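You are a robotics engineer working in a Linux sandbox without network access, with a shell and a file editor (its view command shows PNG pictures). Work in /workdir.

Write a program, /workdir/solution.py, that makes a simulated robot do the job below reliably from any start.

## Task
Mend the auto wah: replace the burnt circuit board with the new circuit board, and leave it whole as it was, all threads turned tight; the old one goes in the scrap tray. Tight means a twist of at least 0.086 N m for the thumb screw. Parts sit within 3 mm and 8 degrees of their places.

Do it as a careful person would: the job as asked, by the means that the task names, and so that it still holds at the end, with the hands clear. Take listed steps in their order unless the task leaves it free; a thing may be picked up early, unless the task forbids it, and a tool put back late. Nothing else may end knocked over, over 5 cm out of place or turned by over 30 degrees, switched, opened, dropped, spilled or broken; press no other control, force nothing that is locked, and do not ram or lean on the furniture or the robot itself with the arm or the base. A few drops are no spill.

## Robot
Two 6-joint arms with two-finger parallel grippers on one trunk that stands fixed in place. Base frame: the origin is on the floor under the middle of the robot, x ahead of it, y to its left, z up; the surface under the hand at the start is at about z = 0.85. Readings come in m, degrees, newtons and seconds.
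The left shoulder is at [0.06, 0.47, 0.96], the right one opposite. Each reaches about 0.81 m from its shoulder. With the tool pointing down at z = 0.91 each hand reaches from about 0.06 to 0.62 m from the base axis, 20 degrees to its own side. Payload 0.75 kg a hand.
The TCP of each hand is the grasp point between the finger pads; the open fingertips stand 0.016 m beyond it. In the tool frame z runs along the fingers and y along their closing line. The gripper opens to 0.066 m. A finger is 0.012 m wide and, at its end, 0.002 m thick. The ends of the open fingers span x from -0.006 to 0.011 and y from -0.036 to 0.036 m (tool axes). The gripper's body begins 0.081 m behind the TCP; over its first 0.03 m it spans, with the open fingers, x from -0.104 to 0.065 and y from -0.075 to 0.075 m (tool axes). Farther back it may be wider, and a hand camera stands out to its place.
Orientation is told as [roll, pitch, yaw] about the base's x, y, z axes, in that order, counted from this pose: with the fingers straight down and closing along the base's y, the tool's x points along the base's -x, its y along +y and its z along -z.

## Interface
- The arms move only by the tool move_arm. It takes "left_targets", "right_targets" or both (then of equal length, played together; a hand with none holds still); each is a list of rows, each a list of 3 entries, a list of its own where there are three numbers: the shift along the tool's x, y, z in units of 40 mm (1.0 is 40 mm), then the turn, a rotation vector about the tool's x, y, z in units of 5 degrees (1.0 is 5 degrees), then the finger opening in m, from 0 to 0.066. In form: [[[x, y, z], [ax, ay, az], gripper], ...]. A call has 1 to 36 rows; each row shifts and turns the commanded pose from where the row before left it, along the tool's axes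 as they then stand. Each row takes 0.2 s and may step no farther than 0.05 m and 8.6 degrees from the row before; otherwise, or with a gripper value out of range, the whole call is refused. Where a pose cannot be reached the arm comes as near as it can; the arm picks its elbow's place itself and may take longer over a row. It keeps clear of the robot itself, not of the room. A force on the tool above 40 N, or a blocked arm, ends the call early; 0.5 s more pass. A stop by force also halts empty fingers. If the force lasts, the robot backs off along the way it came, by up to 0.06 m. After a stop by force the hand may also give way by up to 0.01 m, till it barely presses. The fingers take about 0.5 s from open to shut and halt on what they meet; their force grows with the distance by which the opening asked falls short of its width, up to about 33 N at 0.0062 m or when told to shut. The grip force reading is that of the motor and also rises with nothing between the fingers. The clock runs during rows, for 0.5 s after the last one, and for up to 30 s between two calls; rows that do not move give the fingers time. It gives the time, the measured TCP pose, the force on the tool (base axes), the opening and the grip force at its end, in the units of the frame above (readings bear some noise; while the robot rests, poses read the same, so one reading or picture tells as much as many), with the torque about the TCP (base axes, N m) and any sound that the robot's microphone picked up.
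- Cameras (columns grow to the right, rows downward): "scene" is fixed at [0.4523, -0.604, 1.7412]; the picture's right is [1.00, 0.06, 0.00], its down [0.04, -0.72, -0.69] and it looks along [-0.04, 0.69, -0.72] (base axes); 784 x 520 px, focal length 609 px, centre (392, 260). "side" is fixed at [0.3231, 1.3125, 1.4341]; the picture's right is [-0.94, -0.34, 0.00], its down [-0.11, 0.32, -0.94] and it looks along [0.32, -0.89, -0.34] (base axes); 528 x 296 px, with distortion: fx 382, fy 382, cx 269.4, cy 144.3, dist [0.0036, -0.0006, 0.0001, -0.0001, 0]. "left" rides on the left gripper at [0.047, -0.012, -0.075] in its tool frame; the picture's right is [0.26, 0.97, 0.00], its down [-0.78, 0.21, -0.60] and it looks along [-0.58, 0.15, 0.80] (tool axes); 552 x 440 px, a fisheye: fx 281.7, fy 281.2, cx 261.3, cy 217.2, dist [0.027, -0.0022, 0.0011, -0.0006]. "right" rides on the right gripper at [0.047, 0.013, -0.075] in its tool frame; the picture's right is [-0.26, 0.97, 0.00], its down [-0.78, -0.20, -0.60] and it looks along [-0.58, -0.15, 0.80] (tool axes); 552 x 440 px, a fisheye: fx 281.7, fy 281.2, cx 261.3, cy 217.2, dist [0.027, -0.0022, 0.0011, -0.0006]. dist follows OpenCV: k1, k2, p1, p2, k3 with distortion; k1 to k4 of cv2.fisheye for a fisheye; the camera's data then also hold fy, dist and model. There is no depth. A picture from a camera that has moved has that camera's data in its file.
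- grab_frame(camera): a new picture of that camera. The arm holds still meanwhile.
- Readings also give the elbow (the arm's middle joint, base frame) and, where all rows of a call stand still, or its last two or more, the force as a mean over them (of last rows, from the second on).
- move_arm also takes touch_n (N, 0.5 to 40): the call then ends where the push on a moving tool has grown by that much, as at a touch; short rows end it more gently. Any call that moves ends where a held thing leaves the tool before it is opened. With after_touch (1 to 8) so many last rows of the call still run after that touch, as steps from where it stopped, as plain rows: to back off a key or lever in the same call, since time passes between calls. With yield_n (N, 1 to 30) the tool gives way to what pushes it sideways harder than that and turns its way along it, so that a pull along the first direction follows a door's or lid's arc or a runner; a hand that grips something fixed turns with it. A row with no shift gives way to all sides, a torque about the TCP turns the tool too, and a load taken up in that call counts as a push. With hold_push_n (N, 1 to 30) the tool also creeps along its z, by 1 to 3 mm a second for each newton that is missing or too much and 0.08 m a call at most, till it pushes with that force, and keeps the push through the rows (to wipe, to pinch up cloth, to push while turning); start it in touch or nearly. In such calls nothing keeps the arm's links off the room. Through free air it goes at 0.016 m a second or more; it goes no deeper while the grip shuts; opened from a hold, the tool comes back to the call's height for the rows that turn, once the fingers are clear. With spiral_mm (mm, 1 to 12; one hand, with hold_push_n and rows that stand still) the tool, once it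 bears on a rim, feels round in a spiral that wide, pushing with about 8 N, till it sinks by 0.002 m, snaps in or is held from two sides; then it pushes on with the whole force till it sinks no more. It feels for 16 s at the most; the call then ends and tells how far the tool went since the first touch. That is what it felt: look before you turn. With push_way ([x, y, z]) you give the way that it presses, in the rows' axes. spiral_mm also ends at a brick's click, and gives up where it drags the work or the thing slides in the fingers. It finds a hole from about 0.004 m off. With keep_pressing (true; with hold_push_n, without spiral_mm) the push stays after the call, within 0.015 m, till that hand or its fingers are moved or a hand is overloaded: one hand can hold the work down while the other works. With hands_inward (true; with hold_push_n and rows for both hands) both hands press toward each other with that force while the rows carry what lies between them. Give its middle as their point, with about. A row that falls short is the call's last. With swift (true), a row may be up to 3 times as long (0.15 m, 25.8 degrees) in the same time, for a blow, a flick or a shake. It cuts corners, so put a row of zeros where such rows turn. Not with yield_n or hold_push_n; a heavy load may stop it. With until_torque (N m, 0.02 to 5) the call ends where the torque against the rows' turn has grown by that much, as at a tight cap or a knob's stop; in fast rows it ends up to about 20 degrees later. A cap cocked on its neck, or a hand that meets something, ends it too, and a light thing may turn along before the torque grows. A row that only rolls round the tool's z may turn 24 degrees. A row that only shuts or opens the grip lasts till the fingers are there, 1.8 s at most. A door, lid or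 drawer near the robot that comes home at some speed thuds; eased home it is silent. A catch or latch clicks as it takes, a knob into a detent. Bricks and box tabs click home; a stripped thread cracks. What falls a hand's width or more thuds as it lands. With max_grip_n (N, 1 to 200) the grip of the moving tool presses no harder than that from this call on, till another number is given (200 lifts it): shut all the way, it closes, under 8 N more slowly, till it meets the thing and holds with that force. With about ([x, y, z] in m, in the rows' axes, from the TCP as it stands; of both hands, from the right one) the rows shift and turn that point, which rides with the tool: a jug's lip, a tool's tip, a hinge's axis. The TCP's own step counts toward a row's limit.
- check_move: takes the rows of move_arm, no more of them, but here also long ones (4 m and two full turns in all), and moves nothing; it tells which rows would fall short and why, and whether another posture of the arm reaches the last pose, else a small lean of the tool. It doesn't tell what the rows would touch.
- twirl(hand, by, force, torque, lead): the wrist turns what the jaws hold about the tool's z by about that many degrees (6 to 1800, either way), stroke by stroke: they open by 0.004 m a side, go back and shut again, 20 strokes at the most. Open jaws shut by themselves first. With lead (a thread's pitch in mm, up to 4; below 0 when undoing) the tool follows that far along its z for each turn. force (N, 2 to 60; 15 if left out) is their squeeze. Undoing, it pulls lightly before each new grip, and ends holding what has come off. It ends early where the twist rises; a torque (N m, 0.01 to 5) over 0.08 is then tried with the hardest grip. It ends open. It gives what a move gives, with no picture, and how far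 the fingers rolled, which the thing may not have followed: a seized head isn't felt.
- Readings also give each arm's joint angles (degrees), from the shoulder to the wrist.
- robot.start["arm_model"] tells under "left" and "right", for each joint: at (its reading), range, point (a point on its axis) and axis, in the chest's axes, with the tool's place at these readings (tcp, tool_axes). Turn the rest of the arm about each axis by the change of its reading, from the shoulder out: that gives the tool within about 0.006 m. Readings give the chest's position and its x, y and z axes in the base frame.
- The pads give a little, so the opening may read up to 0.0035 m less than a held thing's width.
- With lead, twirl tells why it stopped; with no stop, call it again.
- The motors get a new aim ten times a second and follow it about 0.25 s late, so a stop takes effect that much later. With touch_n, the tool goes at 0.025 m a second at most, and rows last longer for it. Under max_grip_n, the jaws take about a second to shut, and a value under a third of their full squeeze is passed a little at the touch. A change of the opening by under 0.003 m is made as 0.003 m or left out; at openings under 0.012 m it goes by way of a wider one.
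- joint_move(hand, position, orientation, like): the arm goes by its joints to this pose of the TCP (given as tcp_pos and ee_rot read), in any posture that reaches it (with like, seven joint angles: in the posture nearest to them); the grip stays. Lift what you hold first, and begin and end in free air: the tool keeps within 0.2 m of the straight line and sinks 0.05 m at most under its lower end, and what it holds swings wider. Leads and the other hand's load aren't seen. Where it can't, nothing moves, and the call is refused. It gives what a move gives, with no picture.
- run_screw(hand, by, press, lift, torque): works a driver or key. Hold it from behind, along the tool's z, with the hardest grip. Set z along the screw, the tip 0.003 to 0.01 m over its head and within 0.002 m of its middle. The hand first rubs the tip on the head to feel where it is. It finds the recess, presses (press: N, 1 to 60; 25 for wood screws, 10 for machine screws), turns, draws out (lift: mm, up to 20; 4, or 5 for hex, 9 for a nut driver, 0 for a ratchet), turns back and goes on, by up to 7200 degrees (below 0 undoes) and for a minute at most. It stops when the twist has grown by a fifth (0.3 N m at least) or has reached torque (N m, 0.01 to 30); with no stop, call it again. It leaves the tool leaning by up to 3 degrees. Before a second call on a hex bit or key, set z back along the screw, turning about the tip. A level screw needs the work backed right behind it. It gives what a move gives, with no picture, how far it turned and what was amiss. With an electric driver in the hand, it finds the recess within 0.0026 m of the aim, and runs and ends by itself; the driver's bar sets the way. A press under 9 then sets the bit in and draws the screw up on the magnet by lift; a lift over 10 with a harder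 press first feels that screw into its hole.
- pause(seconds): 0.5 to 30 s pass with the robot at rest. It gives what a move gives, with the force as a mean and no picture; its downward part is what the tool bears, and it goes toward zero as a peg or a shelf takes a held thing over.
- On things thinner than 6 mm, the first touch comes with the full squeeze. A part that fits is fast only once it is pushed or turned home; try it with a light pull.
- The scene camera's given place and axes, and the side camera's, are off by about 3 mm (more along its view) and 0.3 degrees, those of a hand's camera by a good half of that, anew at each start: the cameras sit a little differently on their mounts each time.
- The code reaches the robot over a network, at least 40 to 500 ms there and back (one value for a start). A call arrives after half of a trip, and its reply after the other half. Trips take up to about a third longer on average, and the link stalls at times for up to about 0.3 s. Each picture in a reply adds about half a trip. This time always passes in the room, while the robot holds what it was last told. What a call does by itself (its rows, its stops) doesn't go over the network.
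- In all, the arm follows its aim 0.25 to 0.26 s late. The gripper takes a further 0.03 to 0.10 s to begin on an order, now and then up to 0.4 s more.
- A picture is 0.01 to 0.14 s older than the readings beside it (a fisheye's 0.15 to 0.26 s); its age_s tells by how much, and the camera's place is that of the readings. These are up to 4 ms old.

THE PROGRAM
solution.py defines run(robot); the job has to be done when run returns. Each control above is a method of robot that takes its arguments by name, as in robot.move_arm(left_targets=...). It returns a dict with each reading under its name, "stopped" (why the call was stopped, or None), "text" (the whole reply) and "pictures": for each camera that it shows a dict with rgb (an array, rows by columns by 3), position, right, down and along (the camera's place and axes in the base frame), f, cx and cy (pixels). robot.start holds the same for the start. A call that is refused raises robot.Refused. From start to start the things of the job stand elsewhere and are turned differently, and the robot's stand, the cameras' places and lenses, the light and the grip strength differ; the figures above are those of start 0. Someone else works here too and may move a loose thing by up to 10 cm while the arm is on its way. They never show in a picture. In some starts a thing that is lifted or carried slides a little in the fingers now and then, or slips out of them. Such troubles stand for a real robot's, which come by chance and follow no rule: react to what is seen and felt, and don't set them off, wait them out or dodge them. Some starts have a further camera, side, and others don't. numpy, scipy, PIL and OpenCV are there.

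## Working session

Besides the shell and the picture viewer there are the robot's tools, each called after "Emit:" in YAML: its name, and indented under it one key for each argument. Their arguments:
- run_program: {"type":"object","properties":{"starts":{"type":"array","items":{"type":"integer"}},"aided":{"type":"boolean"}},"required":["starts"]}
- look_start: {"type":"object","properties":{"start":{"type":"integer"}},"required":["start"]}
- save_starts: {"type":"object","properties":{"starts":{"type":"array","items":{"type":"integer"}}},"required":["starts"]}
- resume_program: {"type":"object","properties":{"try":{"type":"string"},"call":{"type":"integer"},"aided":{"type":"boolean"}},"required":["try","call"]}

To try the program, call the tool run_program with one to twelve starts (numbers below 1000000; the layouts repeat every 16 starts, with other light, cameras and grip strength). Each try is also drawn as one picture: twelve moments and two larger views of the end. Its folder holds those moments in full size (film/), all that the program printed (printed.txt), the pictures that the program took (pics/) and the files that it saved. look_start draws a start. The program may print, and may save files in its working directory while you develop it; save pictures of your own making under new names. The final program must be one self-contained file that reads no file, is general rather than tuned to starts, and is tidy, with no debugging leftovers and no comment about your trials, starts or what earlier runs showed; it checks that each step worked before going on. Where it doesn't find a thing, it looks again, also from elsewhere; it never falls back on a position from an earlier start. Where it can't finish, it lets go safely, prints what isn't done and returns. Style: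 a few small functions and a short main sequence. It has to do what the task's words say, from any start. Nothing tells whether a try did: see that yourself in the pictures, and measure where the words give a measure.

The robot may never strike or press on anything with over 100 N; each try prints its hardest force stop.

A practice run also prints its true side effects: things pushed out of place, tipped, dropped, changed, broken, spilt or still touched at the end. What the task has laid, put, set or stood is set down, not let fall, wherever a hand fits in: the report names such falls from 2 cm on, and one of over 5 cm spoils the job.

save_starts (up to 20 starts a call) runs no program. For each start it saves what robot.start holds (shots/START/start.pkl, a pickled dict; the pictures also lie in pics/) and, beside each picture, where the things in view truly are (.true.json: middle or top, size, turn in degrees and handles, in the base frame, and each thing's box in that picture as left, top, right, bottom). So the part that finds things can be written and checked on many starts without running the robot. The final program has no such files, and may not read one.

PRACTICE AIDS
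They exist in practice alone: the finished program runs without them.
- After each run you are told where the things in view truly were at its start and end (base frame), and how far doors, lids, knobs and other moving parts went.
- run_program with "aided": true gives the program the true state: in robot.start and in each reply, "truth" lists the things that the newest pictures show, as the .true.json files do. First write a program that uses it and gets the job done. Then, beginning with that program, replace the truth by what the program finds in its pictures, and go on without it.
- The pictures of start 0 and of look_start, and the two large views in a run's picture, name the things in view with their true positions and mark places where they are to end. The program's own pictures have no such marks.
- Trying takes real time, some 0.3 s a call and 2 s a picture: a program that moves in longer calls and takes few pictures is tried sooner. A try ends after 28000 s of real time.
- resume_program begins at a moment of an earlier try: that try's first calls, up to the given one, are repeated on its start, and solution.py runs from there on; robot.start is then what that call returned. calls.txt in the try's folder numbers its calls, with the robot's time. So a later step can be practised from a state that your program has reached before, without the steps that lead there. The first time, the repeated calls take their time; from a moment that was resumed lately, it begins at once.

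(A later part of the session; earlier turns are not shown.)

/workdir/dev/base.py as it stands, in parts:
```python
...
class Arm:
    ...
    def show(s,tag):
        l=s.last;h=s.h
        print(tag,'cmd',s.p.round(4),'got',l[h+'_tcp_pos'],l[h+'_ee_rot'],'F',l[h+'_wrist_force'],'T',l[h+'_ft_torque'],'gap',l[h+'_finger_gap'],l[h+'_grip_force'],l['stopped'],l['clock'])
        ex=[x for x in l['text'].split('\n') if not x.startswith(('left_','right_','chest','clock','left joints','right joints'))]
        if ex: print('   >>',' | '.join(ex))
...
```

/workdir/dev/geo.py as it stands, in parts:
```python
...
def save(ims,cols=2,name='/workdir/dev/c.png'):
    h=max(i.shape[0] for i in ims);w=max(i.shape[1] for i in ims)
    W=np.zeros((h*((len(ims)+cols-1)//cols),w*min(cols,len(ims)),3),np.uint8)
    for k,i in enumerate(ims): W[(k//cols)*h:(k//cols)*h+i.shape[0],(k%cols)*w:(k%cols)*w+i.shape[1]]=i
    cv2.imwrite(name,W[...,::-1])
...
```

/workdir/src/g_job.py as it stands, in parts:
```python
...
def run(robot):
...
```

```bash
cd /workdir && for s in 6 9; do grep -v "miss\|TRUE" runs/017_start$s/log.txt | tail -12 | cut -c1-220; done; sed -n '/STEP fit the new/,$p' runs/017_start3/log.txt | grep -v "miss" | grep -v "TRUE \(burnt\|wah\|scrap\|thumb\|back\)" | cut -c1-250; cat > dev/multi.py <<'E'
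# multi.py scale cols crop run:idx ...
import sys,subprocess
from PIL import Image
ims=[]
for a in sys.argv[4:]:
    r,i,*x=a.split(':')
    subprocess.run(['python3','/workdir/dev/show.py',r,i,sys.argv[1],'1',sys.argv[3],*x]);ims.append(Image.open('/workdir/dev/c.png').copy())
w=max(i.width for i in ims);h=max(i.height for i in ims);cols=min(int(sys.argv[2]),len(ims))
W=Image.new('RGB',(w*cols,h*((len(ims)+cols-1)//cols)))
for k,im in enumerate(ims): W.paste(im,((k%cols)*w,(k//cols)*h))
W.save('/workdir/dev/c.png')
E
python3 dev/multi.py 1 3 - 017_start6:$(ls runs/017_start6/shot* | tail -1 | sed 's/.*shot0*//;s/.pkl//') 017_start9:$(ls runs/017_start9/shot* | tail -1 | sed 's/.*shot0*//;s/.pkl//') 017_start1:41 017_start1:43 017_start1:96 017_start1:98
```

```text
   lowered to [ 1.7  1.9  1.2  0.3 -0.5  0.2]
   LOOK 37 #187 right [ 0.3 -0.8  0.4 -3.2 -3.8  0.4] board 0.93 [-26.9, 0.2, -19.2] [-3.9, 1.6, -90.4] | tray 0.98 [455.6, -208.7, 850.0] [0.0, 0.0, 179.5]
#188 down right t=380.2 tool [ 0.4574 -0.2317  0.876 ] [-3.9, -0.5, -90.1] F [-4.1, -2.4, 7.8] T [0.04, -0.38, 0.01] gap 0.0188 32.9 
   LOOK 38 #193 right [ 0.6 -1.5  0.7 -2.6 -3.4  1.7] board 0.90 [-2.0, -2.5, 5.7] [-0.9, 1.5, 1.9] | tray 0.80 [455.6, -208.7, 850.0] [0.0, 0.0, 179.5]
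=== STEP fit the new board #194 t=388
   PLAN new board right yaw 90 lean 8 to case [ 0.     0.    -0.024] 0 cost 0.38
   LOOK 39 #199 right [ 0.7 -1.3 -0.6 -3.1 -3.2  1.8] board 0.85 [281.9, -259.4, 850.0] [0.0, 0.0, 159.5]
   PLAN new board right yaw 90 lean 8 to case [ 0.     0.    -0.024] 0 cost 0.38
   LOOK 40 #203 right [ 0.4 -1.1 -0.6 -3.  -3.1  2.7] board 0.82 [281.9, -259.4, 850.0] [0.0, 0.0, 159.5]
   LOOK 41 #208 right [ 0.4 -0.9 -0.3 -3.  -2.9  2.9] board 0.78 [281.9, -259.4, 850.0] [0.0, 0.0, 159.5]
#209 gripped right t=407.9 tool [ 0.2714 -0.2822  0.8722] [-3.7, -6.5, -113.0] F [1.1, 0.5, 0.1] T [0.23, -0.11, -0.05] gap 0.0185 32.9 
   LOOK 42 #215 right [ 0.4 -0.9 -0.3 -3.  -2.9  2.9] case 0.43 [358.3, -32.3, 908.0] [0.0, 0.0, 0.2] | board 0.81 [-28.5, 0.7, -17.9] [-7.8, 0.0, -91.8]
   lowered to [ 1.4  0.3 -4.  -0.1 -0.3  0.1]
   LOOK 39 #191 left [ 4.3  4.7 -0.1 -5.4  3.   7.2] board 0.84 [-25.4, 6.4, -25.1] [7.9, 1.9, -104.6] | tray 0.35 [437.2, -15.4, 850.0] [0.0, 0.0, 178.8]
#192 down left t=394.3 tool [0.4303 0.013  0.8711] [-5.4, 4.9, 111.1] F [6.3, -6.7, 7.8] T [0.23, 0.04, 0.08] gap 0.0184 32.8 
   LOOK 40 #197 left [ 4.6  5.7  0.1 -5.6  3.3  7.3] board 0.95 [-3.2, -0.4, -0.4] [-0.0, -0.4, -164.1] | tray 0.51 [437.2, -15.4, 850.0] [0.0, 0.0, 178.8]
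=== STEP fit the new board #198 t=402
   PLAN new board left yaw 90 lean 0 to case [ 0.     0.    -0.024] 0 cost 0.00
   LOOK 41 #203 left [ 3.8  5.3  2.9 -5.3  3.5  7. ] board 0.83 [298.8, -1.9, 850.0] [0.0, 0.0, 2.2]
   PLAN new board left yaw 90 lean 0 to case [ 0.     0.    -0.024] 0 cost 0.00
   LOOK 42 #209 left [ 5.8  4.6  2.7 -5.1  3.4  8.3] board 0.78 [298.8, -1.9, 850.0] [0.0, 0.0, 2.2]
   LOOK 43 #213 left [ 6.3  4.3  2.6 -5.   3.5  8.7] board 0.78 [298.8, -1.9, 850.0] [0.0, 0.0, 2.2]
#215 gripped left t=428.5 tool [0.2978 0.0245 0.8715] [-3.1, -4.8, 83.7] F [3.1, -4.2, 0.3] T [-0.17, 0.06, 0.05] gap 0.0186 32.4 
   LOOK 44 #221 left [ 6.3  4.3  2.6 -5.   3.5  8.7] case 0.27 [366.5, 174.1, 908.0] [0.0, 0.0, -0.2] | board 0.90 [-26.0, 0.0, -21.9] [-0.3, -0.6, -90.0]
=== STEP fit the new board #195 t=348
   PLAN new board left yaw 75 lean -8 to case [ 0.     0.    -0.024] 0 cost 0.80
   LOOK 40 #201 left [ 0.5 -0.1 -2.3  1.6 -2.1 -1.9] board 0.85 [288.5, -102.5, 850.0] [0.0, 0.0, 10.5]
   PLAN new board left yaw 75 lean -8 to case [ 0.     0.    -0.024] 0 cost 0.69
   LOOK 41 #205 left [ 0.4  1.1 -2.8  1.6 -2.1 -2.4] board 0.81 [288.5, -102.5, 850.0] [0.0, 0.0, 10.5]
   LOOK 42 #209 left [ 0.1  1.1 -2.9  1.6 -2.2 -2.4] board 0.83 [288.5, -102.5, 850.0] [0.0, 0.0, 10.5]
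   LOOK 43 #212 left [-0.   1.3 -3.   1.4 -2.2 -2.5] board 0.78 [288.5, -102.5, 850.0] [0.0, 0.0, 10.5]
#215 gripped left t=375.3 tool [ 0.2835 -0.0736  0.8695] [1.6, 9.3, 88.4] F [6.6, -13.0, -0.8] T [0.12, 0.17, -0.03] gap 0.0185 33.0 
   LOOK 44 #221 left [ 1.   0.9 -2.7  1.5 -2.3 -2.1] case 0.77 [359.1, 70.8, 908.0] [0.0, 0.0, -0.1] | board 0.86 [-24.4, -6.6, -22.9] [7.8, -1.4, -74.6]
   lowered to [-2.3  0.4 -0.2  0.7  0.5 -0.1]
   LOOK 45 #225 left [ 0.1  0.7 -2.5  1.7 -2.1 -2.2] board 0.86 [-24.4, -6.6, -22.8] [8.0, -1.3, -74.7] | case 0.81 [359.1, 70.8, 908.0] [0.0, 0.0, -0.1]
   LOOK 46 #232 left [-0.2  0.5 -2.7  1.8 -2.  -2.2] board 0.84 [-24.5, -6.6, -22.9] [8.0, -1.4, -74.8] | case 0.70 [359.1, 70.8, 908.0] [0.0, 0.0, -0.1]
   lowered to [-0.1  0.1  2.5  0.2 -0.6  0.2]
   LOOK 47 #235 left [-0.2  0.3 -2.4  1.8 -2.  -2.3] board 0.82 [-24.5, -6.6, -22.8] [7.9, -1.4, -74.8] | case 0.91 [359.1, 70.8, 908.0] [0.0, 0.0, -0.1]
   lowered to [ 0.3 -1.   0.7 -0.1 -0.7  0.1]
   LOOK 48 #240 left [-0.8  1.  -2.4  1.8 -2.  -2.3] board 0.81 [-24.4, -6.6, -22.7] [7.8, -2.0, -75.1] | case 0.97 [359.1, 70.8, 908.0] [0.0, 0.0, -0.1]
   TRUE new circuit board [0.36, 0.069, 0.894] -90.0 1 [0.884, 0.904]
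   TRUE blue battery [0.463, 0.216, 0.858] -90.0 0 [0.85, 0.867]
#241 down left t=408.7 tool [0.3593 0.0987 0.9037] [0.1, 10.1, 77.1] F [1.9, -1.3, 8.6] T [0.33, 0.3, -0.11] gap 0.0185 33.4 
   LOOK 49 #246 left [-0.4  0.6 -2.4  1.9 -1.8 -2.1] board 0.84 [-0.3, 0.2, -24.0] [-0.1, -0.4, -0.0] | case 0.84 [359.1, 70.8, 908.0] [0.0, 0.0, -0.1]
   TRUE new circuit board [0.36, 0.07, 0.893] -90.0 0 [0.884, 0.902]
   TRUE blue battery [0.463, 0.216, 0.858] -90.0 0 [0.85, 0.867]
=== STEP put the burnt board in the scrap tray #247 t=415
=== STEP put the battery back #247 t=415
   PLAN battery left yaw 0 lean 0 to new board [ 0.     -0.016   0.0016] 0 cost 0.00
   LOOK 50 #252 left [-0.4  0.6  0.5  2.  -1.7 -2.1] battery 1.00 [462.8, 216.3, 850.0] [0.0, 0.0, -0.4]
   PLAN battery left yaw 0 lean 0 to new board [ 0.     -0.016   0.0016] 0 cost 0.00
   LOOK 51 #256 left [-0.3 -0.2  0.2  2.  -1.7 -2.4] battery 0.64 [462.8, 216.3, 850.0] [0.0, 0.0, -0.4]
   LOOK 52 #260 left [-0.3 -0.2  0.2  2.  -1.7 -2.4] battery 0.35 [462.8, 216.3, 850.0] [0.0, 0.0, -0.4]
#261 gripped left t=431.7 tool [0.4639 0.2164 0.8718] [-1.7, 1.2, 2.1] F [0.3, -0.6, 0.5] T [-0.1, 0.01, 0.01] gap 0.0252 33.0 
   LOOK 53 #267 left [ 1.   1.1 -0.8  2.1 -2.  -2. ] board 0.78 [-0.3, 0.0, -24.0] [-0.1, -0.4, 0.1] | case 0.99 [359.1, 70.8, 908.0] [0.0, 0.0, -0.1] | battery 0.42 [-1.3, -0.2, -21.8] [-0.2, 0.5, -0.1]
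   lowered to [-0.3 -0.4  0.3  0.1 -0.7 -0.1]
   LOOK 54 #271 left [ 0.3 -0.2 -1.4  1.9 -2.2 -1.8] battery 0.89 [-1.5, 0.1, -20.6] [-0.4, 0.1, 0.0] | board 0.83 [-0.3, 0.1, -24.0] [-0.1, -0.4, 0.1] | case 0.95 [359.1, 70.8, 908.0] [0.0, 0.0, -0.1]
   lowered to [-0.9  1.6  0.7  0.1 -0.2  0.1]
   LOOK 55 #274 left [ 0.1 -0.4 -1.6  1.9 -2.2 -1.9] battery 0.71 [-1.3, 0.1, -20.7] [-0.2, -0.2, -0.2] | board 0.86 [-0.3, 0.1, -24.0] [-0.1, -0.4, 0.1] | case 0.90 [359.1, 70.8, 908.0] [0.0, 0.0, -0.1]
   lowered to [-0.2  0.7 -0.2  0.4 -0.7  0. ]
   LOOK 56 #281 left [-0.  -0.4 -1.6  1.8 -2.1 -2. ] battery 0.63 [-1.2, 0.2, -20.9] [-0.1, -0.5, -0.4] | board 0.86 [-0.3, 0.2, -24.0] [-0.1, -0.4, 0.1] | case 0.93 [359.1, 70.8, 908.0] [0.0, 0.0, -0.1]
   TRUE new circuit board [0.36, 0.07, 0.893] -90.0 0 [0.884, 0.902]
   TRUE blue battery [0.359, 0.054, 0.894] -89.0 1 [0.885, 0.903]
#282 down left t=458.7 tool [0.3596 0.0553 0.906 ] [-1.3, 1.2, 2.2] F [2.5, -2.9, 10.3] T [0.3, 0.43, -0.07] gap 0.0252 33.2 
   LOOK 57 #287 left [ 0.1 -0.3 -1.4  1.8 -2.2 -1.8] battery 0.83 [2.4, -14.9, -0.2] [0.7, 1.4, 0.5] | board 0.72 [-0.3, 0.1, -24.0] [-0.1, -0.4, 0.0] | case 0.97 [359.1, 70.8, 908.0] [0.0, 0.0, -0.1]
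   TRUE new circuit board [0.36, 0.07, 0.893] -90.0 0 [0.884, 0.902]
   TRUE blue battery [0.359, 0.054, 0.894] -90.0 0 [0.886, 0.903]
   PLAN battery left yaw 0 lean 0 to new board [ 0.     -0.016   0.0016] 0 cost 0.00
   LOOK 58 #293 left [-0.1 -0.2 -1.2  1.8 -2.3 -1.6] battery 0.89 [0.8, -15.0, -0.2] [0.6, 1.4, 0.4] | board 0.77 [-0.4, 0.1, -24.0] [-0.1, -0.4, -0.1] | case 0.94 [359.1, 70.8, 908.0] [0.0, 0.0, -0.1]
   PLAN battery left yaw 0 lean 0 to new board [ 0.     -0.016   0.0016] 0 cost 0.00
   LOOK 59 #297 left [ 0.1 -0.1 -1.6  1.9 -2.3 -1.8] battery 0.79 [1.9, -15.2, -0.2] [0.7, 1.4, 0.5] | board 0.79 [-0.3, 0.2, -24.0] [-0.1, -0.4, 0.2] | case 0.92 [359.1, 70.8, 908.0] [0.0, 0.0, -0.1]
   LOOK 60 #300 left [-0.  -0.1 -2.1  1.9 -2.2 -1.8] battery 0.74 [1.6, -15.2, -0.2] [0.6, 1.4, 0.4] | board 0.73 [-0.3, 0.2, -24.0] [-0.1, -0.4, 0.2] | case 0.90 [359.1, 70.8, 908.0] [0.0, 0.0, -0.1]
   LOOK 61 #303 left [ 0.2 -0.  -1.9  2.  -2.1 -1.9] battery 0.78 [2.2, -15.2, -0.2] [0.7, 1.4, 0.5] | board 0.84 [-0.2, 0.3, -24.0] [-0.1, -0.4, 0.2] | case 0.86 [359.1, 70.8, 908.0] [0.0, 0.0, -0.1]
#307 gripped left t=484.2 tool [0.363  0.0561 0.9045] [-1.3, 3.3, 2.2] F [-3.0, 3.9, -0.4] T [-0.24, -0.13, 0.06] gap 0.0252 32.6 
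   LOOK 62 #313 left [ 0.7  0.  -0.6  2.1 -2.  -1.8] board 0.77 [-0.3, 0.3, -24.0] [-0.1, -0.4, -0.2] | case 0.99 [359.1, 70.8, 908.0] [0.0, 0.0, -0.1] | battery 0.49 [-1.4, -0.4, -20.7] [-0.1, -0.1, 0.2]
   lowered to [ 0.2 -1.1  0.8 -0.  -0.1 -0.2]
   LOOK 63 #317 left [ 0.6 -1.3 -1.5  1.9 -2.2 -1.6] battery 0.74 [-1.7, 0.6, -21.8] [-1.5, 1.2, -0.0] | board 0.78 [-0.1, 0.4, -24.0] [-0.1, -0.4, -0.2] | case 0.91 [359.1, 70.8, 908.0] [0.0, 0.0, -0.1]
   lowered to [-1.6 -0.1  0.1  0.1 -0.3 -0.2]
   LOOK 64 #320 left [ 0.6 -1.2 -1.5  1.9 -2.1 -1.8] battery 0.82 [-1.7, 0.6, -21.9] [-1.9, 1.8, -0.2] | board 0.77 [-0.1, 0.4, -24.0] [-0.1, -0.4, -0.3] | case 0.94 [359.1, 70.8, 908.0] [0.0, 0.0, -0.1]
   lowered to [ 1.1 -1.   2.8 -0.6 -0.3 -0.3]
   lowered to [ 1.5 -0.9  2.4 -0.8 -0.3  0.5]
   lowered to [ 3.   0.  -2.  -0.6 -0.4  0.5]
   LOOK 65 #331 left [ 0.6 -1.3 -1.3  1.9 -2.2 -1.8] battery 0.57 [-3.6, 0.2, -20.9] [-2.2, 1.5, -1.1] | board 0.84 [-0.3, -0.1, -24.0] [-0.1, -0.4, 0.1] | case 0.91 [359.1, 70.8, 908.0] [0.0, 0.0, -0.1]
   TRUE new circuit board [0.359, 0.07, 0.893] -90.0 0 [0.884, 0.902]
   TRUE blue battery [0.359, 0.054, 0.896] -90.0 6 [0.885, 0.907]
#332 down left t=528.1 tool [0.3627 0.0541 0.9057] [-0.6, -0.5, 2.1] F [-0.6, 2.9, 4.1] T [-0.24, -0.22, 0.02] gap 0.0252 32.6 
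   LOOK 66 #337 left [ 0.5 -1.3 -1.1  1.7 -2.2 -1.6] battery 0.78 [2.5, -15.1, -0.7] [1.4, -0.0, -0.2] | board 0.71 [-0.4, -0.1, -24.0] [-0.1, -0.4, 0.1] | case 0.95 [359.1, 70.8, 908.0] [0.0, 0.0, -0.1]
   TRUE new circuit board [0.359, 0.07, 0.893] -90.0 0 [0.884, 0.902]
   TRUE blue battery [0.36, 0.054, 0.894] -90.0 0 [0.886, 0.903]
   PLAN battery left yaw 0 lean 0 to new board [ 0.     -0.016   0.0016] 0 cost 0.00
   LOOK 67 #343 left [ 0.7 -1.3 -1.3  1.8 -2.3 -1.3] battery 0.88 [2.4, -15.3, -0.7] [1.4, -0.0, -0.1] | board 0.77 [-0.4, -0.1, -24.0] [-0.1, -0.4, 0.1] | case 0.94 [359.1, 70.8, 908.0] [0.0, 0.0, -0.1]
   PLAN battery left yaw 0 lean 0 to new board [ 0.     -0.016   0.0016] 0 cost 0.00
   LOOK 68 #347 left [ 0.7 -1.2 -1.3  1.8 -2.2 -1.7] battery 0.76 [3.1, -15.5, -0.7] [1.4, -0.0, 0.0] | board 0.79 [-0.3, -0.1, -24.0] [-0.1, -0.4, 0.3] | case 0.95 [359.1, 70.8, 908.0] [0.0, 0.0, -0.1]
   LOOK 69 #350 left [ 0.6 -1.2 -1.5  2.  -2.2 -1.7] battery 0.67 [2.4, -15.5, -0.7] [1.4, -0.0, -0.1] | board 0.75 [-0.3, -0.1, -24.0] [-0.1, -0.4, 0.3] | case 0.89 [359.1, 70.8, 908.0] [0.0, 0.0, -0.1]
#351 gripped left t=548.8 tool [0.3633 0.0552 0.905 ] [-0.1, 1.3, 1.7] F [-5.5, 7.8, -0.8] T [-0.25, -0.07, 0.02] gap 0.0252 33.0 
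   LOOK 70 #357 left [ 1.1  0.1 -0.9  2.  -2.1 -1.8] board 0.77 [-0.1, 0.3, -24.0] [-0.1, -0.4, 0.1] | case 0.97 [359.1, 70.8, 908.0] [0.0, 0.0, -0.1] | battery 0.45 [-2.3, -0.7, -21.6] [-0.5, 0.5, 0.1]
   lowered to [ 0.7  0.4  2.4  0.  -0.4  0.3]
   LOOK 71 #361 left [ 0.6 -1.3 -1.4  1.9 -2.1 -1.6] battery 0.59 [-1.1, 0.6, -22.4] [-2.4, 2.6, 0.6] | board 0.80 [-0.1, 0.4, -24.0] [-0.1, -0.4, 0.2] | case 0.94 [359.1, 70.8, 908.0] [0.0, 0.0, -0.1]
   lowered to [ 0.2  1.2  2.2 -0.1 -0.   0. ]
   LOOK 72 #364 left [ 0.8 -1.5 -1.2  1.8 -2.1 -1.7] battery 0.74 [-1.2, 0.7, -22.7] [-2.9, 3.7, 0.8] | board 0.85 [-0.0, 0.4, -24.0] [-0.1, -0.4, 0.1] | case 0.92 [359.1, 70.8, 908.0] [0.0, 0.0, -0.1]
   lowered to [ 0.5 -0.1  0.5 -0.4 -0.5 -0.1]
   LOOK 73 #370 left [ 0.7 -1.5 -0.8  1.8 -2.1 -1.8] battery 0.81 [-3.5, 0.3, -21.4] [-3.9, 3.7, -1.6] | board 0.91 [-0.0, 0.3, -24.0] [-0.1, -0.4, 0.0] | case 0.83 [359.1, 70.8, 908.0] [0.0, 0.0, -0.1]
   TRUE new circuit board [0.359, 0.071, 0.893] -90.0 0 [0.884, 0.902]
   TRUE blue battery [0.356, 0.054, 0.899] -90.0 4 [0.888, 0.91]
#371 down left t=574.3 tool [0.3589 0.0535 0.9092] [0.7, -2.4, 1.1] F [0.6, 0.8, 7.9] T [-0.18, 0.08, -0.03] gap 0.0252 32.7 
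   LOOK 74 #376 left [ 0.9 -1.3 -1.   1.7 -2.2 -1.7] battery 0.64 [-3.4, -16.2, 7.8] [5.5, 1.6, -2.1] | board 0.78 [-0.1, 0.2, -24.0] [-0.1, -0.4, -0.1] | case 0.94 [359.1, 70.8, 908.0] [0.0, 0.0, -0.1]
   TRUE new circuit board [0.359, 0.071, 0.893] -90.0 0 [0.884, 0.902]
   TRUE blue battery [0.356, 0.054, 0.897] -91.0 9 [0.885, 0.909]
   PLAN battery left yaw 0 lean 0 to new board [ 0.     -0.016   0.0016] 0 cost 0.00
   LOOK 75 #382 left [ 0.7 -1.3 -1.1  1.6 -2.  -1.2] battery 0.65 [-4.1, -15.5, 7.8] [5.5, 1.6, -1.7] | board 0.82 [-0.2, 0.3, -24.0] [-0.1, -0.4, -0.0] | case 0.96 [359.1, 70.8, 908.0] [0.0, 0.0, -0.1]
   PLAN battery left yaw 0 lean 0 to new board [ 0.     -0.016   0.0016] 0 cost 0.00
   LOOK 76 #386 left [ 0.9 -1.2 -1.2  1.6 -2.1 -1.6] battery 0.47 [-4.1, -15.5, 7.8] [5.5, 1.6, -1.7] | board 0.79 [-0.2, 0.3, -24.0] [-0.1, -0.4, 0.0] | case 0.95 [359.1, 70.8, 908.0] [0.0, 0.0, -0.1]
   TRUE new circuit board [0.359, 0.071, 0.893] -90.0 0 [0.884, 0.902]
   TRUE blue battery [0.356, 0.054, 0.897] -91.0 9 [0.885, 0.909]
```

View /workdir/dev/c.png

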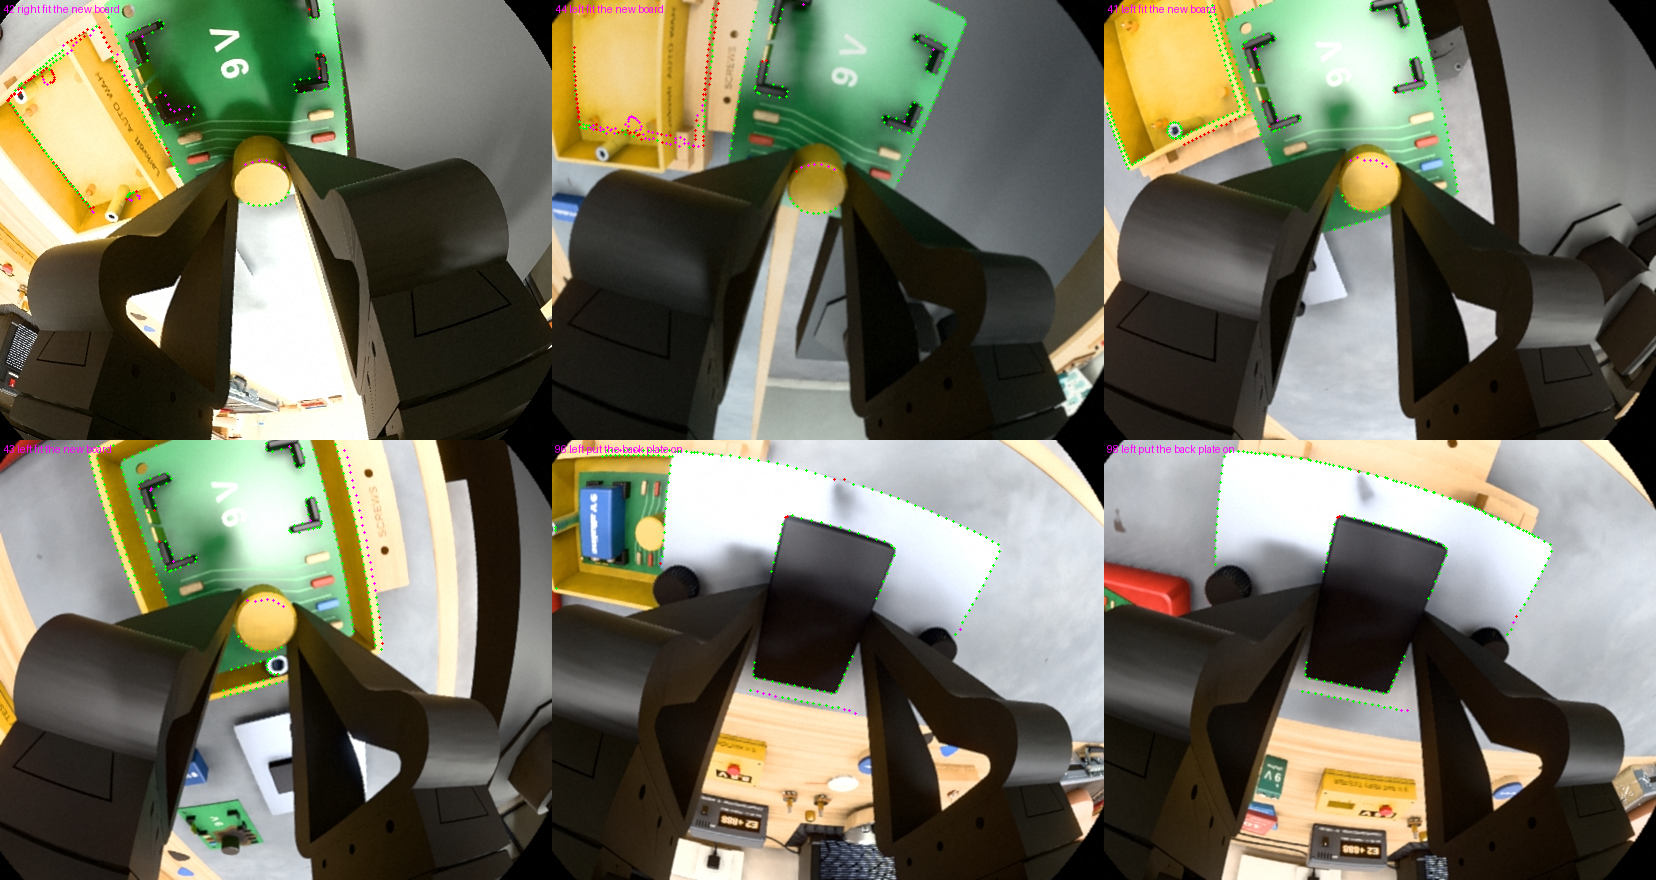

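```bash
cd /workdir && ls && wc -l src/*.py && cat mk.sh && cat src/a_core.py src/b_track.py
```

```text
__pycache__
dev
mk.sh
pics
runs
shots
solution.py
src
src_old1
start0
  243 src/a_core.py
  141 src/b_track.py
   66 src/c_things.py
  202 src/d_hand.py
  123 src/e_bench.py
  182 src/f_moves.py
   63 src/g_job.py
   89 src/z_dev.py
 1109 total
#!/bin/bash
# mk.sh [python line to append]
cd /workdir; cat src/[a-y]_*.py src/z_dev.py > solution.py; for l in "$@"; do echo "$l" >> solution.py; done; python3 -m py_compile solution.py
"""Replace the burnt circuit board of the auto wah."""
import cv2
import numpy as np
from scipy.spatial.transform import Rotation

MM = 0.001
DEG = np.pi / 180
TIP = 0.016                                  # fingertips beyond the TCP
WIDE = 0.066                                 # fingers fully open
POINT_DOWN = np.diag([-1.0, 1.0, -1.0])


class Trouble(Exception):
    """A step could not be done."""


# ---------------------------------------------------------------- poses (4 x 4 matrices)

def pose(place=(0, 0, 0), turn=np.eye(3)):
    matrix = np.eye(4)
    matrix[:3, :3], matrix[:3, 3] = turn, place
    return matrix


def spin(vector):
    return cv2.Rodrigues(np.asarray(vector, float))[0]


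def flat(x, y, z, yaw=0.0):
    return pose((x, y, z), spin((0, 0, yaw)))


def yaw_of(frame):
    return np.arctan2(frame[1, 0], frame[0, 0])


def wrap(angle):
    return (angle + np.pi) % (2 * np.pi) - np.pi


def unit(vectors):
    return vectors / (np.linalg.norm(vectors, axis=-1, keepdims=True) + 1e-12)


def carry(frame, points):
    return np.asarray(points) @ frame[:3, :3].T + frame[:3, 3]


def nudged(frame, step):
    """The frame shifted by step[:3] and turned about its own origin by step[3:], in outer axes."""
    return pose(frame[:3, 3] + step[:3], spin(step[3:]) @ frame[:3, :3])


def step_to(goal, frame):
    """The step that nudges frame onto goal."""
    turn = Rotation.from_matrix(goal[:3, :3] @ frame[:3, :3].T).as_rotvec()
    return np.r_[goal[:3, 3] - frame[:3, 3], turn]


def raised(frame, height):
    return pose(frame[:3, 3] + (0, 0, height), frame[:3, :3])


inv = np.linalg.inv
norm = np.linalg.norm


# ---------------------------------------------------------------- cameras

class Picture:
    """One picture with its lens model."""

    def __init__(self, data):
        self.rgb = cv2.GaussianBlur(data["rgb"].astype(np.float32), (0, 0), 0.7)
        self.focal = np.array([data["f"], data.get("fy", data["f"])])
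        self.centre = np.array([data["cx"], data["cy"]])
        self.fisheye = data["dist"] if data.get("model") == "fisheye" else None
        u, _, v = np.linalg.svd(np.array([data["right"], data["down"], data["along"]]).T)
        self.frame = pose(data["position"], u @ v)
        self.hidden = np.zeros(self.rgb.shape[:2], bool)

    def pixels(self, points):
        """Pixels of points given in the camera's axes."""
        if self.fisheye is None:
            return self.centre + self.focal * points[..., :2] / np.maximum(points[..., 2:], 1e-3)
        radius = np.hypot(points[..., 0], points[..., 1]) + 1e-12
        angle = np.arctan2(radius, points[..., 2])
        bent = angle * np.polyval([*self.fisheye[::-1], 1], np.minimum(angle, 1.4) ** 2)
        return self.centre + self.focal * points[..., :2] * (bent / radius)[..., None]

    def shows(self, uv):
        height, width = self.hidden.shape
        inside = ((uv > 3) & (uv < (width - 4, height - 4))).all(-1)
        if self.fisheye is not None:
            inside &= norm(uv - self.centre, axis=-1) < 1.04 * self.focal[0]
        at = np.clip(np.rint(uv), 0, (width - 1, height - 1)).astype(int)
        return inside & ~self.hidden[at[..., 1], at[..., 0]]

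    def sample(self, uv):
        """Colours at a 2-D array of pixels."""
        uv = uv.astype(np.float32)
        return cv2.remap(self.rgb, uv[..., 0], uv[..., 1], cv2.INTER_LINEAR, borderMode=cv2.BORDER_REPLICATE)


# How much a colour looks like each kind of surface; "any" takes every change of colour for an edge.
LIKENESS = {
    "dark": lambda c: -c.max(-1),
    "finger": lambda c: -np.minimum(c.max(-1), 150),
    "green": lambda c: 1.5 * (c[..., 1] - c[..., 0]),
    "yellow": lambda c: c[..., 0] - c[..., 2],
    "blue": lambda c: c[..., 2] - c[..., 1],
    "red": lambda c: c[..., 0] - c[..., 1],
}


def contrast(kind, inner, outer):
    return norm(inner - outer, axis=-1) if kind == "any" else LIKENESS[kind](inner) - LIKENESS[kind](outer)


def find_edges(picture, kind, uv, normals, reach):
    """Offsets along the outward normals of the best edges, and their contrast."""
    along = np.arange(-reach - 1.5, reach + 1.6, 0.5)
    colours = picture.sample(uv[:, None] + along[:, None] * normals[:, None])
    along = along[2:-2]
    rise = contrast(kind, colours[:, :-4], colours[:, 4:])
    best = 1 + np.argmax((rise * np.exp(-0.35 * (along / reach) ** 2))[:, 1:-1], axis=1)
    before, peak, after = (rise[np.arange(len(uv)), best + k] for k in (-1, 0, 1))
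    between = 0.5 * (before - after) / np.minimum(before - 2 * peak + after, -1e-6)
    return along[best] + 0.5 * np.clip(between, -1, 1), peak


def robust_fit(misses, x, scale, rounds=4):
    """Gauss-Newton on pixel misses with a Cauchy loss; x is in units of its own prior spread."""
    for _ in range(rounds):
        miss = misses(x)
        slope = np.array([(misses(x + 1e-3 * e) - miss) / 1e-3 for e in np.eye(len(x))]).T
        weight = 1 / (1 + (miss / scale) ** 2) / max(scale, 1.0) ** 2
        x = x - np.linalg.solve(slope.T @ (slope * weight[:, None]) + np.eye(len(x)), slope.T @ (weight * miss) + x)
    return x


# ---------------------------------------------------------------- shapes

def box(x0, x1, y0, y1, z0, z1):
    return np.array([(x, y, z) for x in (x0, x1) for y in (y0, y1) for z in {z0, z1}]) * MM


def drum(x, y, z0, z1, radius, sides=28):
    angles = np.arange(sides) * 2 * np.pi / sides
    return np.array([(x + radius * np.cos(a), y + radius * np.sin(a), z) for a in angles for z in {z0, z1}]) * MM


def rounded(x0, x1, y0, y1, z0, z1, radius):
    ball = unit(np.indices((3, 3, 3)).reshape(3, -1).T - 1.0) * radius * MM
    core = box(x0 + radius, x1 - radius, y0 + radius, y1 - radius, z0 + radius, z1 - radius)
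    return (core[:, None] + ball).reshape(-1, 3)


def outline(body, eye, spacing=3 * MM, trim=2 * MM):
    """Points on the outline of a convex body seen from eye, and the outline's direction there."""
    rays = body - eye
    axis = unit(rays.mean(0))
    across = unit(np.cross(axis, (0.3, 0.9, 0.1)))
    seen = np.c_[rays @ across, rays @ np.cross(axis, across)] / np.maximum(rays @ axis, 1e-3)[:, None]
    ring = body[cv2.convexHull((seen * 1000).astype(np.float32), returnPoints=False).ravel()]
    points, ways = [], []
    for a, b in zip(ring, np.roll(ring, -1, 0)):
        length = norm(b - a)
        count = int((length - 2 * trim) / spacing) + 1
        parts = np.linspace(trim / length, 1 - trim / length, count) if count > 1 else [0.5]
        points += [a + (b - a) * part for part in parts]
        ways += [(b - a) / length] * len(parts)
    return np.array(points), np.array(ways)


def behind(points, eye, solid):
    """Which points the bounding box of a solid hides from eye."""
    rays = points - eye + 1e-12
    ends = np.array([(solid.min(0) + 0.3 * MM - eye) / rays, (solid.max(0) - 0.3 * MM - eye) / rays])
    enter, leave = ends.min(0).max(1), ends.max(0).min(1)
    return (enter < leave) & (enter < 0.995) & (leave > 0)


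def finger_rim(gap, side):
    """The corners of a finger's outline, in the tool frame."""
    corners = np.array([(15.8, 17.1, -20), (8.4, 1.7, 16), (8.4, 0.1, 16), (-1.2, 0.1, 16), (-17.8, 4.8, -30)]) * MM
    return (corners + (0, gap / 2, 0)) * (1, side, 1)


def finger_mask(picture, mount, gap):
    mask = np.zeros(picture.hidden.shape, np.uint8)
    roots = np.array([(22, 30, -50), (22, 6, -50), (-28, 7, -58), (-28, 30, -58)]) * MM
    for side in (-1, 1):
        blade, hub = ((part + (0, gap / 2, 0)) * (1, side, 1) for part in (roots, box(0, 25.5, 3, 32, -70, -36)))
        for body in (np.vstack([finger_rim(gap, side), blade]), hub):
            points = np.linspace(body[:, None], body[None], 7).reshape(-1, 3)
            uv = picture.pixels(carry(inv(mount), points))
            cv2.fillConvexPoly(mask, cv2.convexHull(np.rint(uv).astype(np.int32)), 1)
    return cv2.dilate(mask, np.ones((9, 9), np.uint8)) > 0


def image_normals(picture, to_camera, points, ways):
    uv = picture.pixels(carry(to_camera, points))
    along = unit(picture.pixels(carry(to_camera, points + 0.1 * MM * ways)) - uv)
    return uv, np.c_[along[:, 1], -along[:, 0]]


def best_shift(picture, groups, span):
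    """The shift in pixels that lays outline points, given as (kind, uv, normals), on the clearest edges."""
    steps = np.arange(-span, span + 1, 2.0)
    shifts = np.stack(np.meshgrid(steps, steps), -1).reshape(-1, 2)
    score = -2e-4 * norm(shifts, axis=1) ** 2
    for kind, uv, normals in groups:
        at = uv + shifts[:, None]
        rise = contrast(kind, picture.sample(at - 2.5 * normals), picture.sample(at + 2.5 * normals))
        score += (np.clip(rise / 60, -0.5, 1) * picture.shows(at)).sum(1) * (0.3 if kind == "any" else 1)
    return shifts[np.argmax(score)]


def calibrate_mount(picture, mount, gap):
    """The camera's true place on the hand, from the outline of the open fingers; and how well it fits."""
    points, ways = [], []
    for side in (-1, 1):
        rim = finger_rim(gap, side)
        for k, first, last, count in ((0, 0.25, 0.95, 12), (2, 0.15, 0.85, 8), (3, 0.04, 0.8, 14)):
            points += list(rim[k] + np.linspace(first, last, count)[:, None] * (rim[k + 1] - rim[k]))
            ways += [-side * unit(rim[k + 1] - rim[k])] * count
    points, ways = np.array(points), np.array(ways)
    spread = np.array([3 * MM] * 3 + [0.2 * DEG] * 3)
    x = np.zeros(6)
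    uv, normals = image_normals(picture, inv(mount), points, ways)
    near_tip = points[:, 2] > 4 * MM
    shift = best_shift(picture, [("finger", uv[near_tip], normals[near_tip])], 24)
    for reach in (8, 5, 3, 2):
        uv, normals = image_normals(picture, inv(nudged(mount, x * spread)), points, ways)
        offsets, strength = find_edges(picture, "finger", uv + shift, normals, reach)
        found, shift = uv + shift + offsets[:, None] * normals, 0

        def misses(x):
            at = picture.pixels(carry(inv(nudged(mount, x * spread)), points))
            return ((at - found) * normals).sum(1) * (strength > 15)
        x = robust_fit(misses, x, max(0.6, reach / 4))
    return nudged(mount, x * spread), np.mean((abs(misses(x)) < 1) & (strength > 15))


# ---------------------------------------------------------------- finding and tracking things by their outlines

def spread(xy, z, tilt, yaw):
    """How unsure a pose is, from mm and degrees."""
    return np.array([xy * MM, xy * MM, z * MM, tilt * DEG, tilt * DEG, yaw * DEG])


FIXED = spread(0, 0, 0, 0)
SEEN = 0.5                                  # share of its outline by which a thing is recognised


class Thing:
    """A rigid thing: convex parts as (kind of surface, corners), the solids that hide others, and its pose."""

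    def __init__(self, name, parts, solids, size, base=0.0, grip=None):
        self.name, self.parts, self.solids, self.grip = name, parts, solids, grip
        self.size = np.array(size) * MM     # of the room that it takes up
        self.base = base                    # height of its frame over what it lies on
        self.on, self.frame = None, None    # the thing or hand that carries it, if any, and its pose there
        self.match = 0.0                    # share of its outline that the last picture confirmed

    def world(self, trial={}):
        """Its pose in the base frame; trial may hold other poses for it and for its carriers."""
        frame = trial.get(self, self.frame)
        return frame if self.on is None else self.on.world(trial) @ frame

    def root(self):
        return self.on.root() if isinstance(self.on, Thing) else self

    def pass_to(self, carrier):
        self.on, self.frame = carrier, self.world() if carrier is None else inv(carrier.world()) @ self.world()


def likely_poses(picture, camera, thing, near, span, count=4, grain=2 * MM, rim=50):
    """Level poses at near's height and within span of it where a top view shows the thing's outline best."""
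    steps = np.arange(-int(span / grain) - rim, int(span / grain) + rim + 1) * grain
    grid = np.stack(np.meshgrid(steps, steps, [0.0], indexing="ij"), -1)[:, :, 0] + near[:3, 3]
    inner = len(steps) - 2 * rim
    yaws = np.arange(48) * np.pi / 24
    scores = np.zeros((len(yaws), inner, inner), np.float32)
    for kind, body in thing.parts:
        if np.ptp(body[:, :2], axis=0).min() < 12 * MM:
            continue
        uv = picture.pixels(carry(inv(camera), grid + (0, 0, body[:, 2].max())))
        view, seen = picture.sample(uv), picture.shows(uv).astype(np.uint8)
        seen = cv2.erode(seen, np.ones((5, 5), np.uint8))
        rises = []
        for angle in yaws[::2]:
            dx, dy = 1.5 * np.cos(angle), 1.5 * np.sin(angle)
            sides = [cv2.warpAffine(view, np.array([[1, 0, k * dy], [0, 1, k * dx]]), seen.shape) for k in (1, -1)]
            rises.append((np.clip(contrast(kind, *sides) / 40, -0.5, 1) * seen * (0.4 if kind == "any" else 1)))
        points, ways = outline(body, np.array([0, 0, 9.0]), spacing=6 * MM)
        outward = np.arctan2(ways[:, 1], ways[:, 0]) + np.pi / 2
        for score, yaw in zip(scores, yaws):
            cells = np.rint(carry(flat(0, 0, 0, yaw), points)[:, :2] / grain).astype(int) + rim
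            for (i, j), way in zip(cells, np.rint((outward + yaw) / yaws[2]).astype(int)):
                score += rises[way % len(rises)][i:i + inner, j:j + inner]
    for _ in range(count):
        k, i, j = np.unravel_index(np.argmax(scores), scores.shape)
        yield flat(*grid[i + rim, j + rim], yaws[k])
        scores[np.arange(k - 4, k + 5) % len(yaws), max(i - 8, 0):i + 9, max(j - 8, 0):j + 9] = 0


def visible_outline(picture, camera, thing, frames):
    """Per part: kind, outline points in the thing's axes, their pixels and outward normals."""
    to_camera = inv(camera) @ frames[thing]
    eye = inv(to_camera)[:3, 3]
    for kind, body in thing.parts:
        if carry(to_camera, body)[:, 2].min() < 0.01:
            continue
        points, ways = outline(body, eye)
        uv, normals = image_normals(picture, to_camera, points, ways)
        seen = picture.shows(uv)
        for other, frame in frames.items():
            into = inv(frame) @ frames[thing]
            for solid in other.solids:
                if solid is not body:
                    seen &= ~behind(carry(into, points), carry(into, eye), solid)
        if seen.any():
            yield kind, points[seen], uv[seen], normals[seen]


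def track(picture, holder, mount, spreads, others=(), search=0):
    """Fit the poses of the camera's holder and of things to a picture; spreads tell how unsure each is.

    Each thing is first sought, with what it carries, within search pixels. Sets their match, returns the poses."""
    things = [thing for thing in spreads if thing is not holder]
    scale = np.concatenate([*spreads.values(), [0.4]])
    free = scale > 0

    def state(x):
        steps = np.zeros(len(scale))
        steps[free] = x * scale[free]
        trial = {t: t.frame @ nudged(np.eye(4), steps[6 * k:6 * k + 6]) for k, t in enumerate(spreads)}
        return trial, holder.world(trial) @ mount, steps[-1]

    def misses(x):
        trial, camera, bloom = state(x)
        to_camera = {thing: inv(camera) @ thing.world(trial) for thing in things}
        return np.concatenate([
            (((picture.pixels(carry(to_camera[thing], points)) - found) * normals).sum(1) - bloom * dark) * ok
            for thing, points, found, normals, dark, ok in edges] + [[0.0]])

    x = np.zeros(free.sum())
    for reach in (7, 5, 3, 2, 2):
        trial, camera, _ = state(x)
        frames = {thing: thing.world(trial) for thing in (*things, *others)}
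        groups = [(thing, *group) for thing in things for group in visible_outline(picture, camera, thing, frames)]
        shifts = {root: best_shift(picture, [(k, uv, n) for t, k, _, uv, n in groups if t.root() is root], search)
                  for root in {thing.root() for thing in things}}
        search, edges = 0, []
        for thing, kind, points, uv, normals in groups:
            uv = uv + shifts[thing.root()]
            offsets, strength = find_edges(picture, kind, uv, normals, min(reach, 4 if kind == "any" else 7))
            clear = strength > (12 if kind == "any" else 16)
            edges.append((thing, points, uv + offsets[:, None] * normals, normals, kind == "dark", clear))
        x = robust_fit(misses, x, max(0.6, reach / 4), rounds=3)
    close = np.split(abs(misses(x)) < 1, np.cumsum([len(edge[1]) for edge in edges]))
    for thing in things:
        hits = [c & edge[5] for c, edge in zip(close, edges) if edge[0] is thing]
        thing.match = np.concatenate(hits).sum() / max(sum(map(len, hits)), 10) if hits else 0.0
    debug_fit(picture, edges, close)  # DEV
    return state(x)[0]


def search_for(picture, camera, thing, near, span, others=()):
    """Look for a lying thing round near; sets its pose and tells whether it was recognised."""
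    holder = Thing("camera", [], [], ())
    holder.frame = pose(camera[:3, 3])
    before, thing.on, fits = (thing.on, thing.frame), None, []
    for thing.frame in likely_poses(picture, camera, thing, near, span):
        spreads = {holder: spread(0, 4, 1, 0), thing: spread(4, 0, 0, 5)}
        frame = track(picture, holder, pose(turn=camera[:3, :3]), spreads, others)[thing]
        fits.append((thing.match, frame))
    debug_print("   search", thing.name, [(round(float(m), 2), f[:2, 3].round(3).tolist(), round(yaw_of(f) / DEG)) for m, f in fits])  # DEV
    good = 0.85 * max(match for match, _ in fits)
    thing.match, frame = next(fit for fit in fits if fit[0] >= good)
    thing.on, thing.frame = (None, frame) if thing.match > SEEN else before
    return thing.match > SEEN
```

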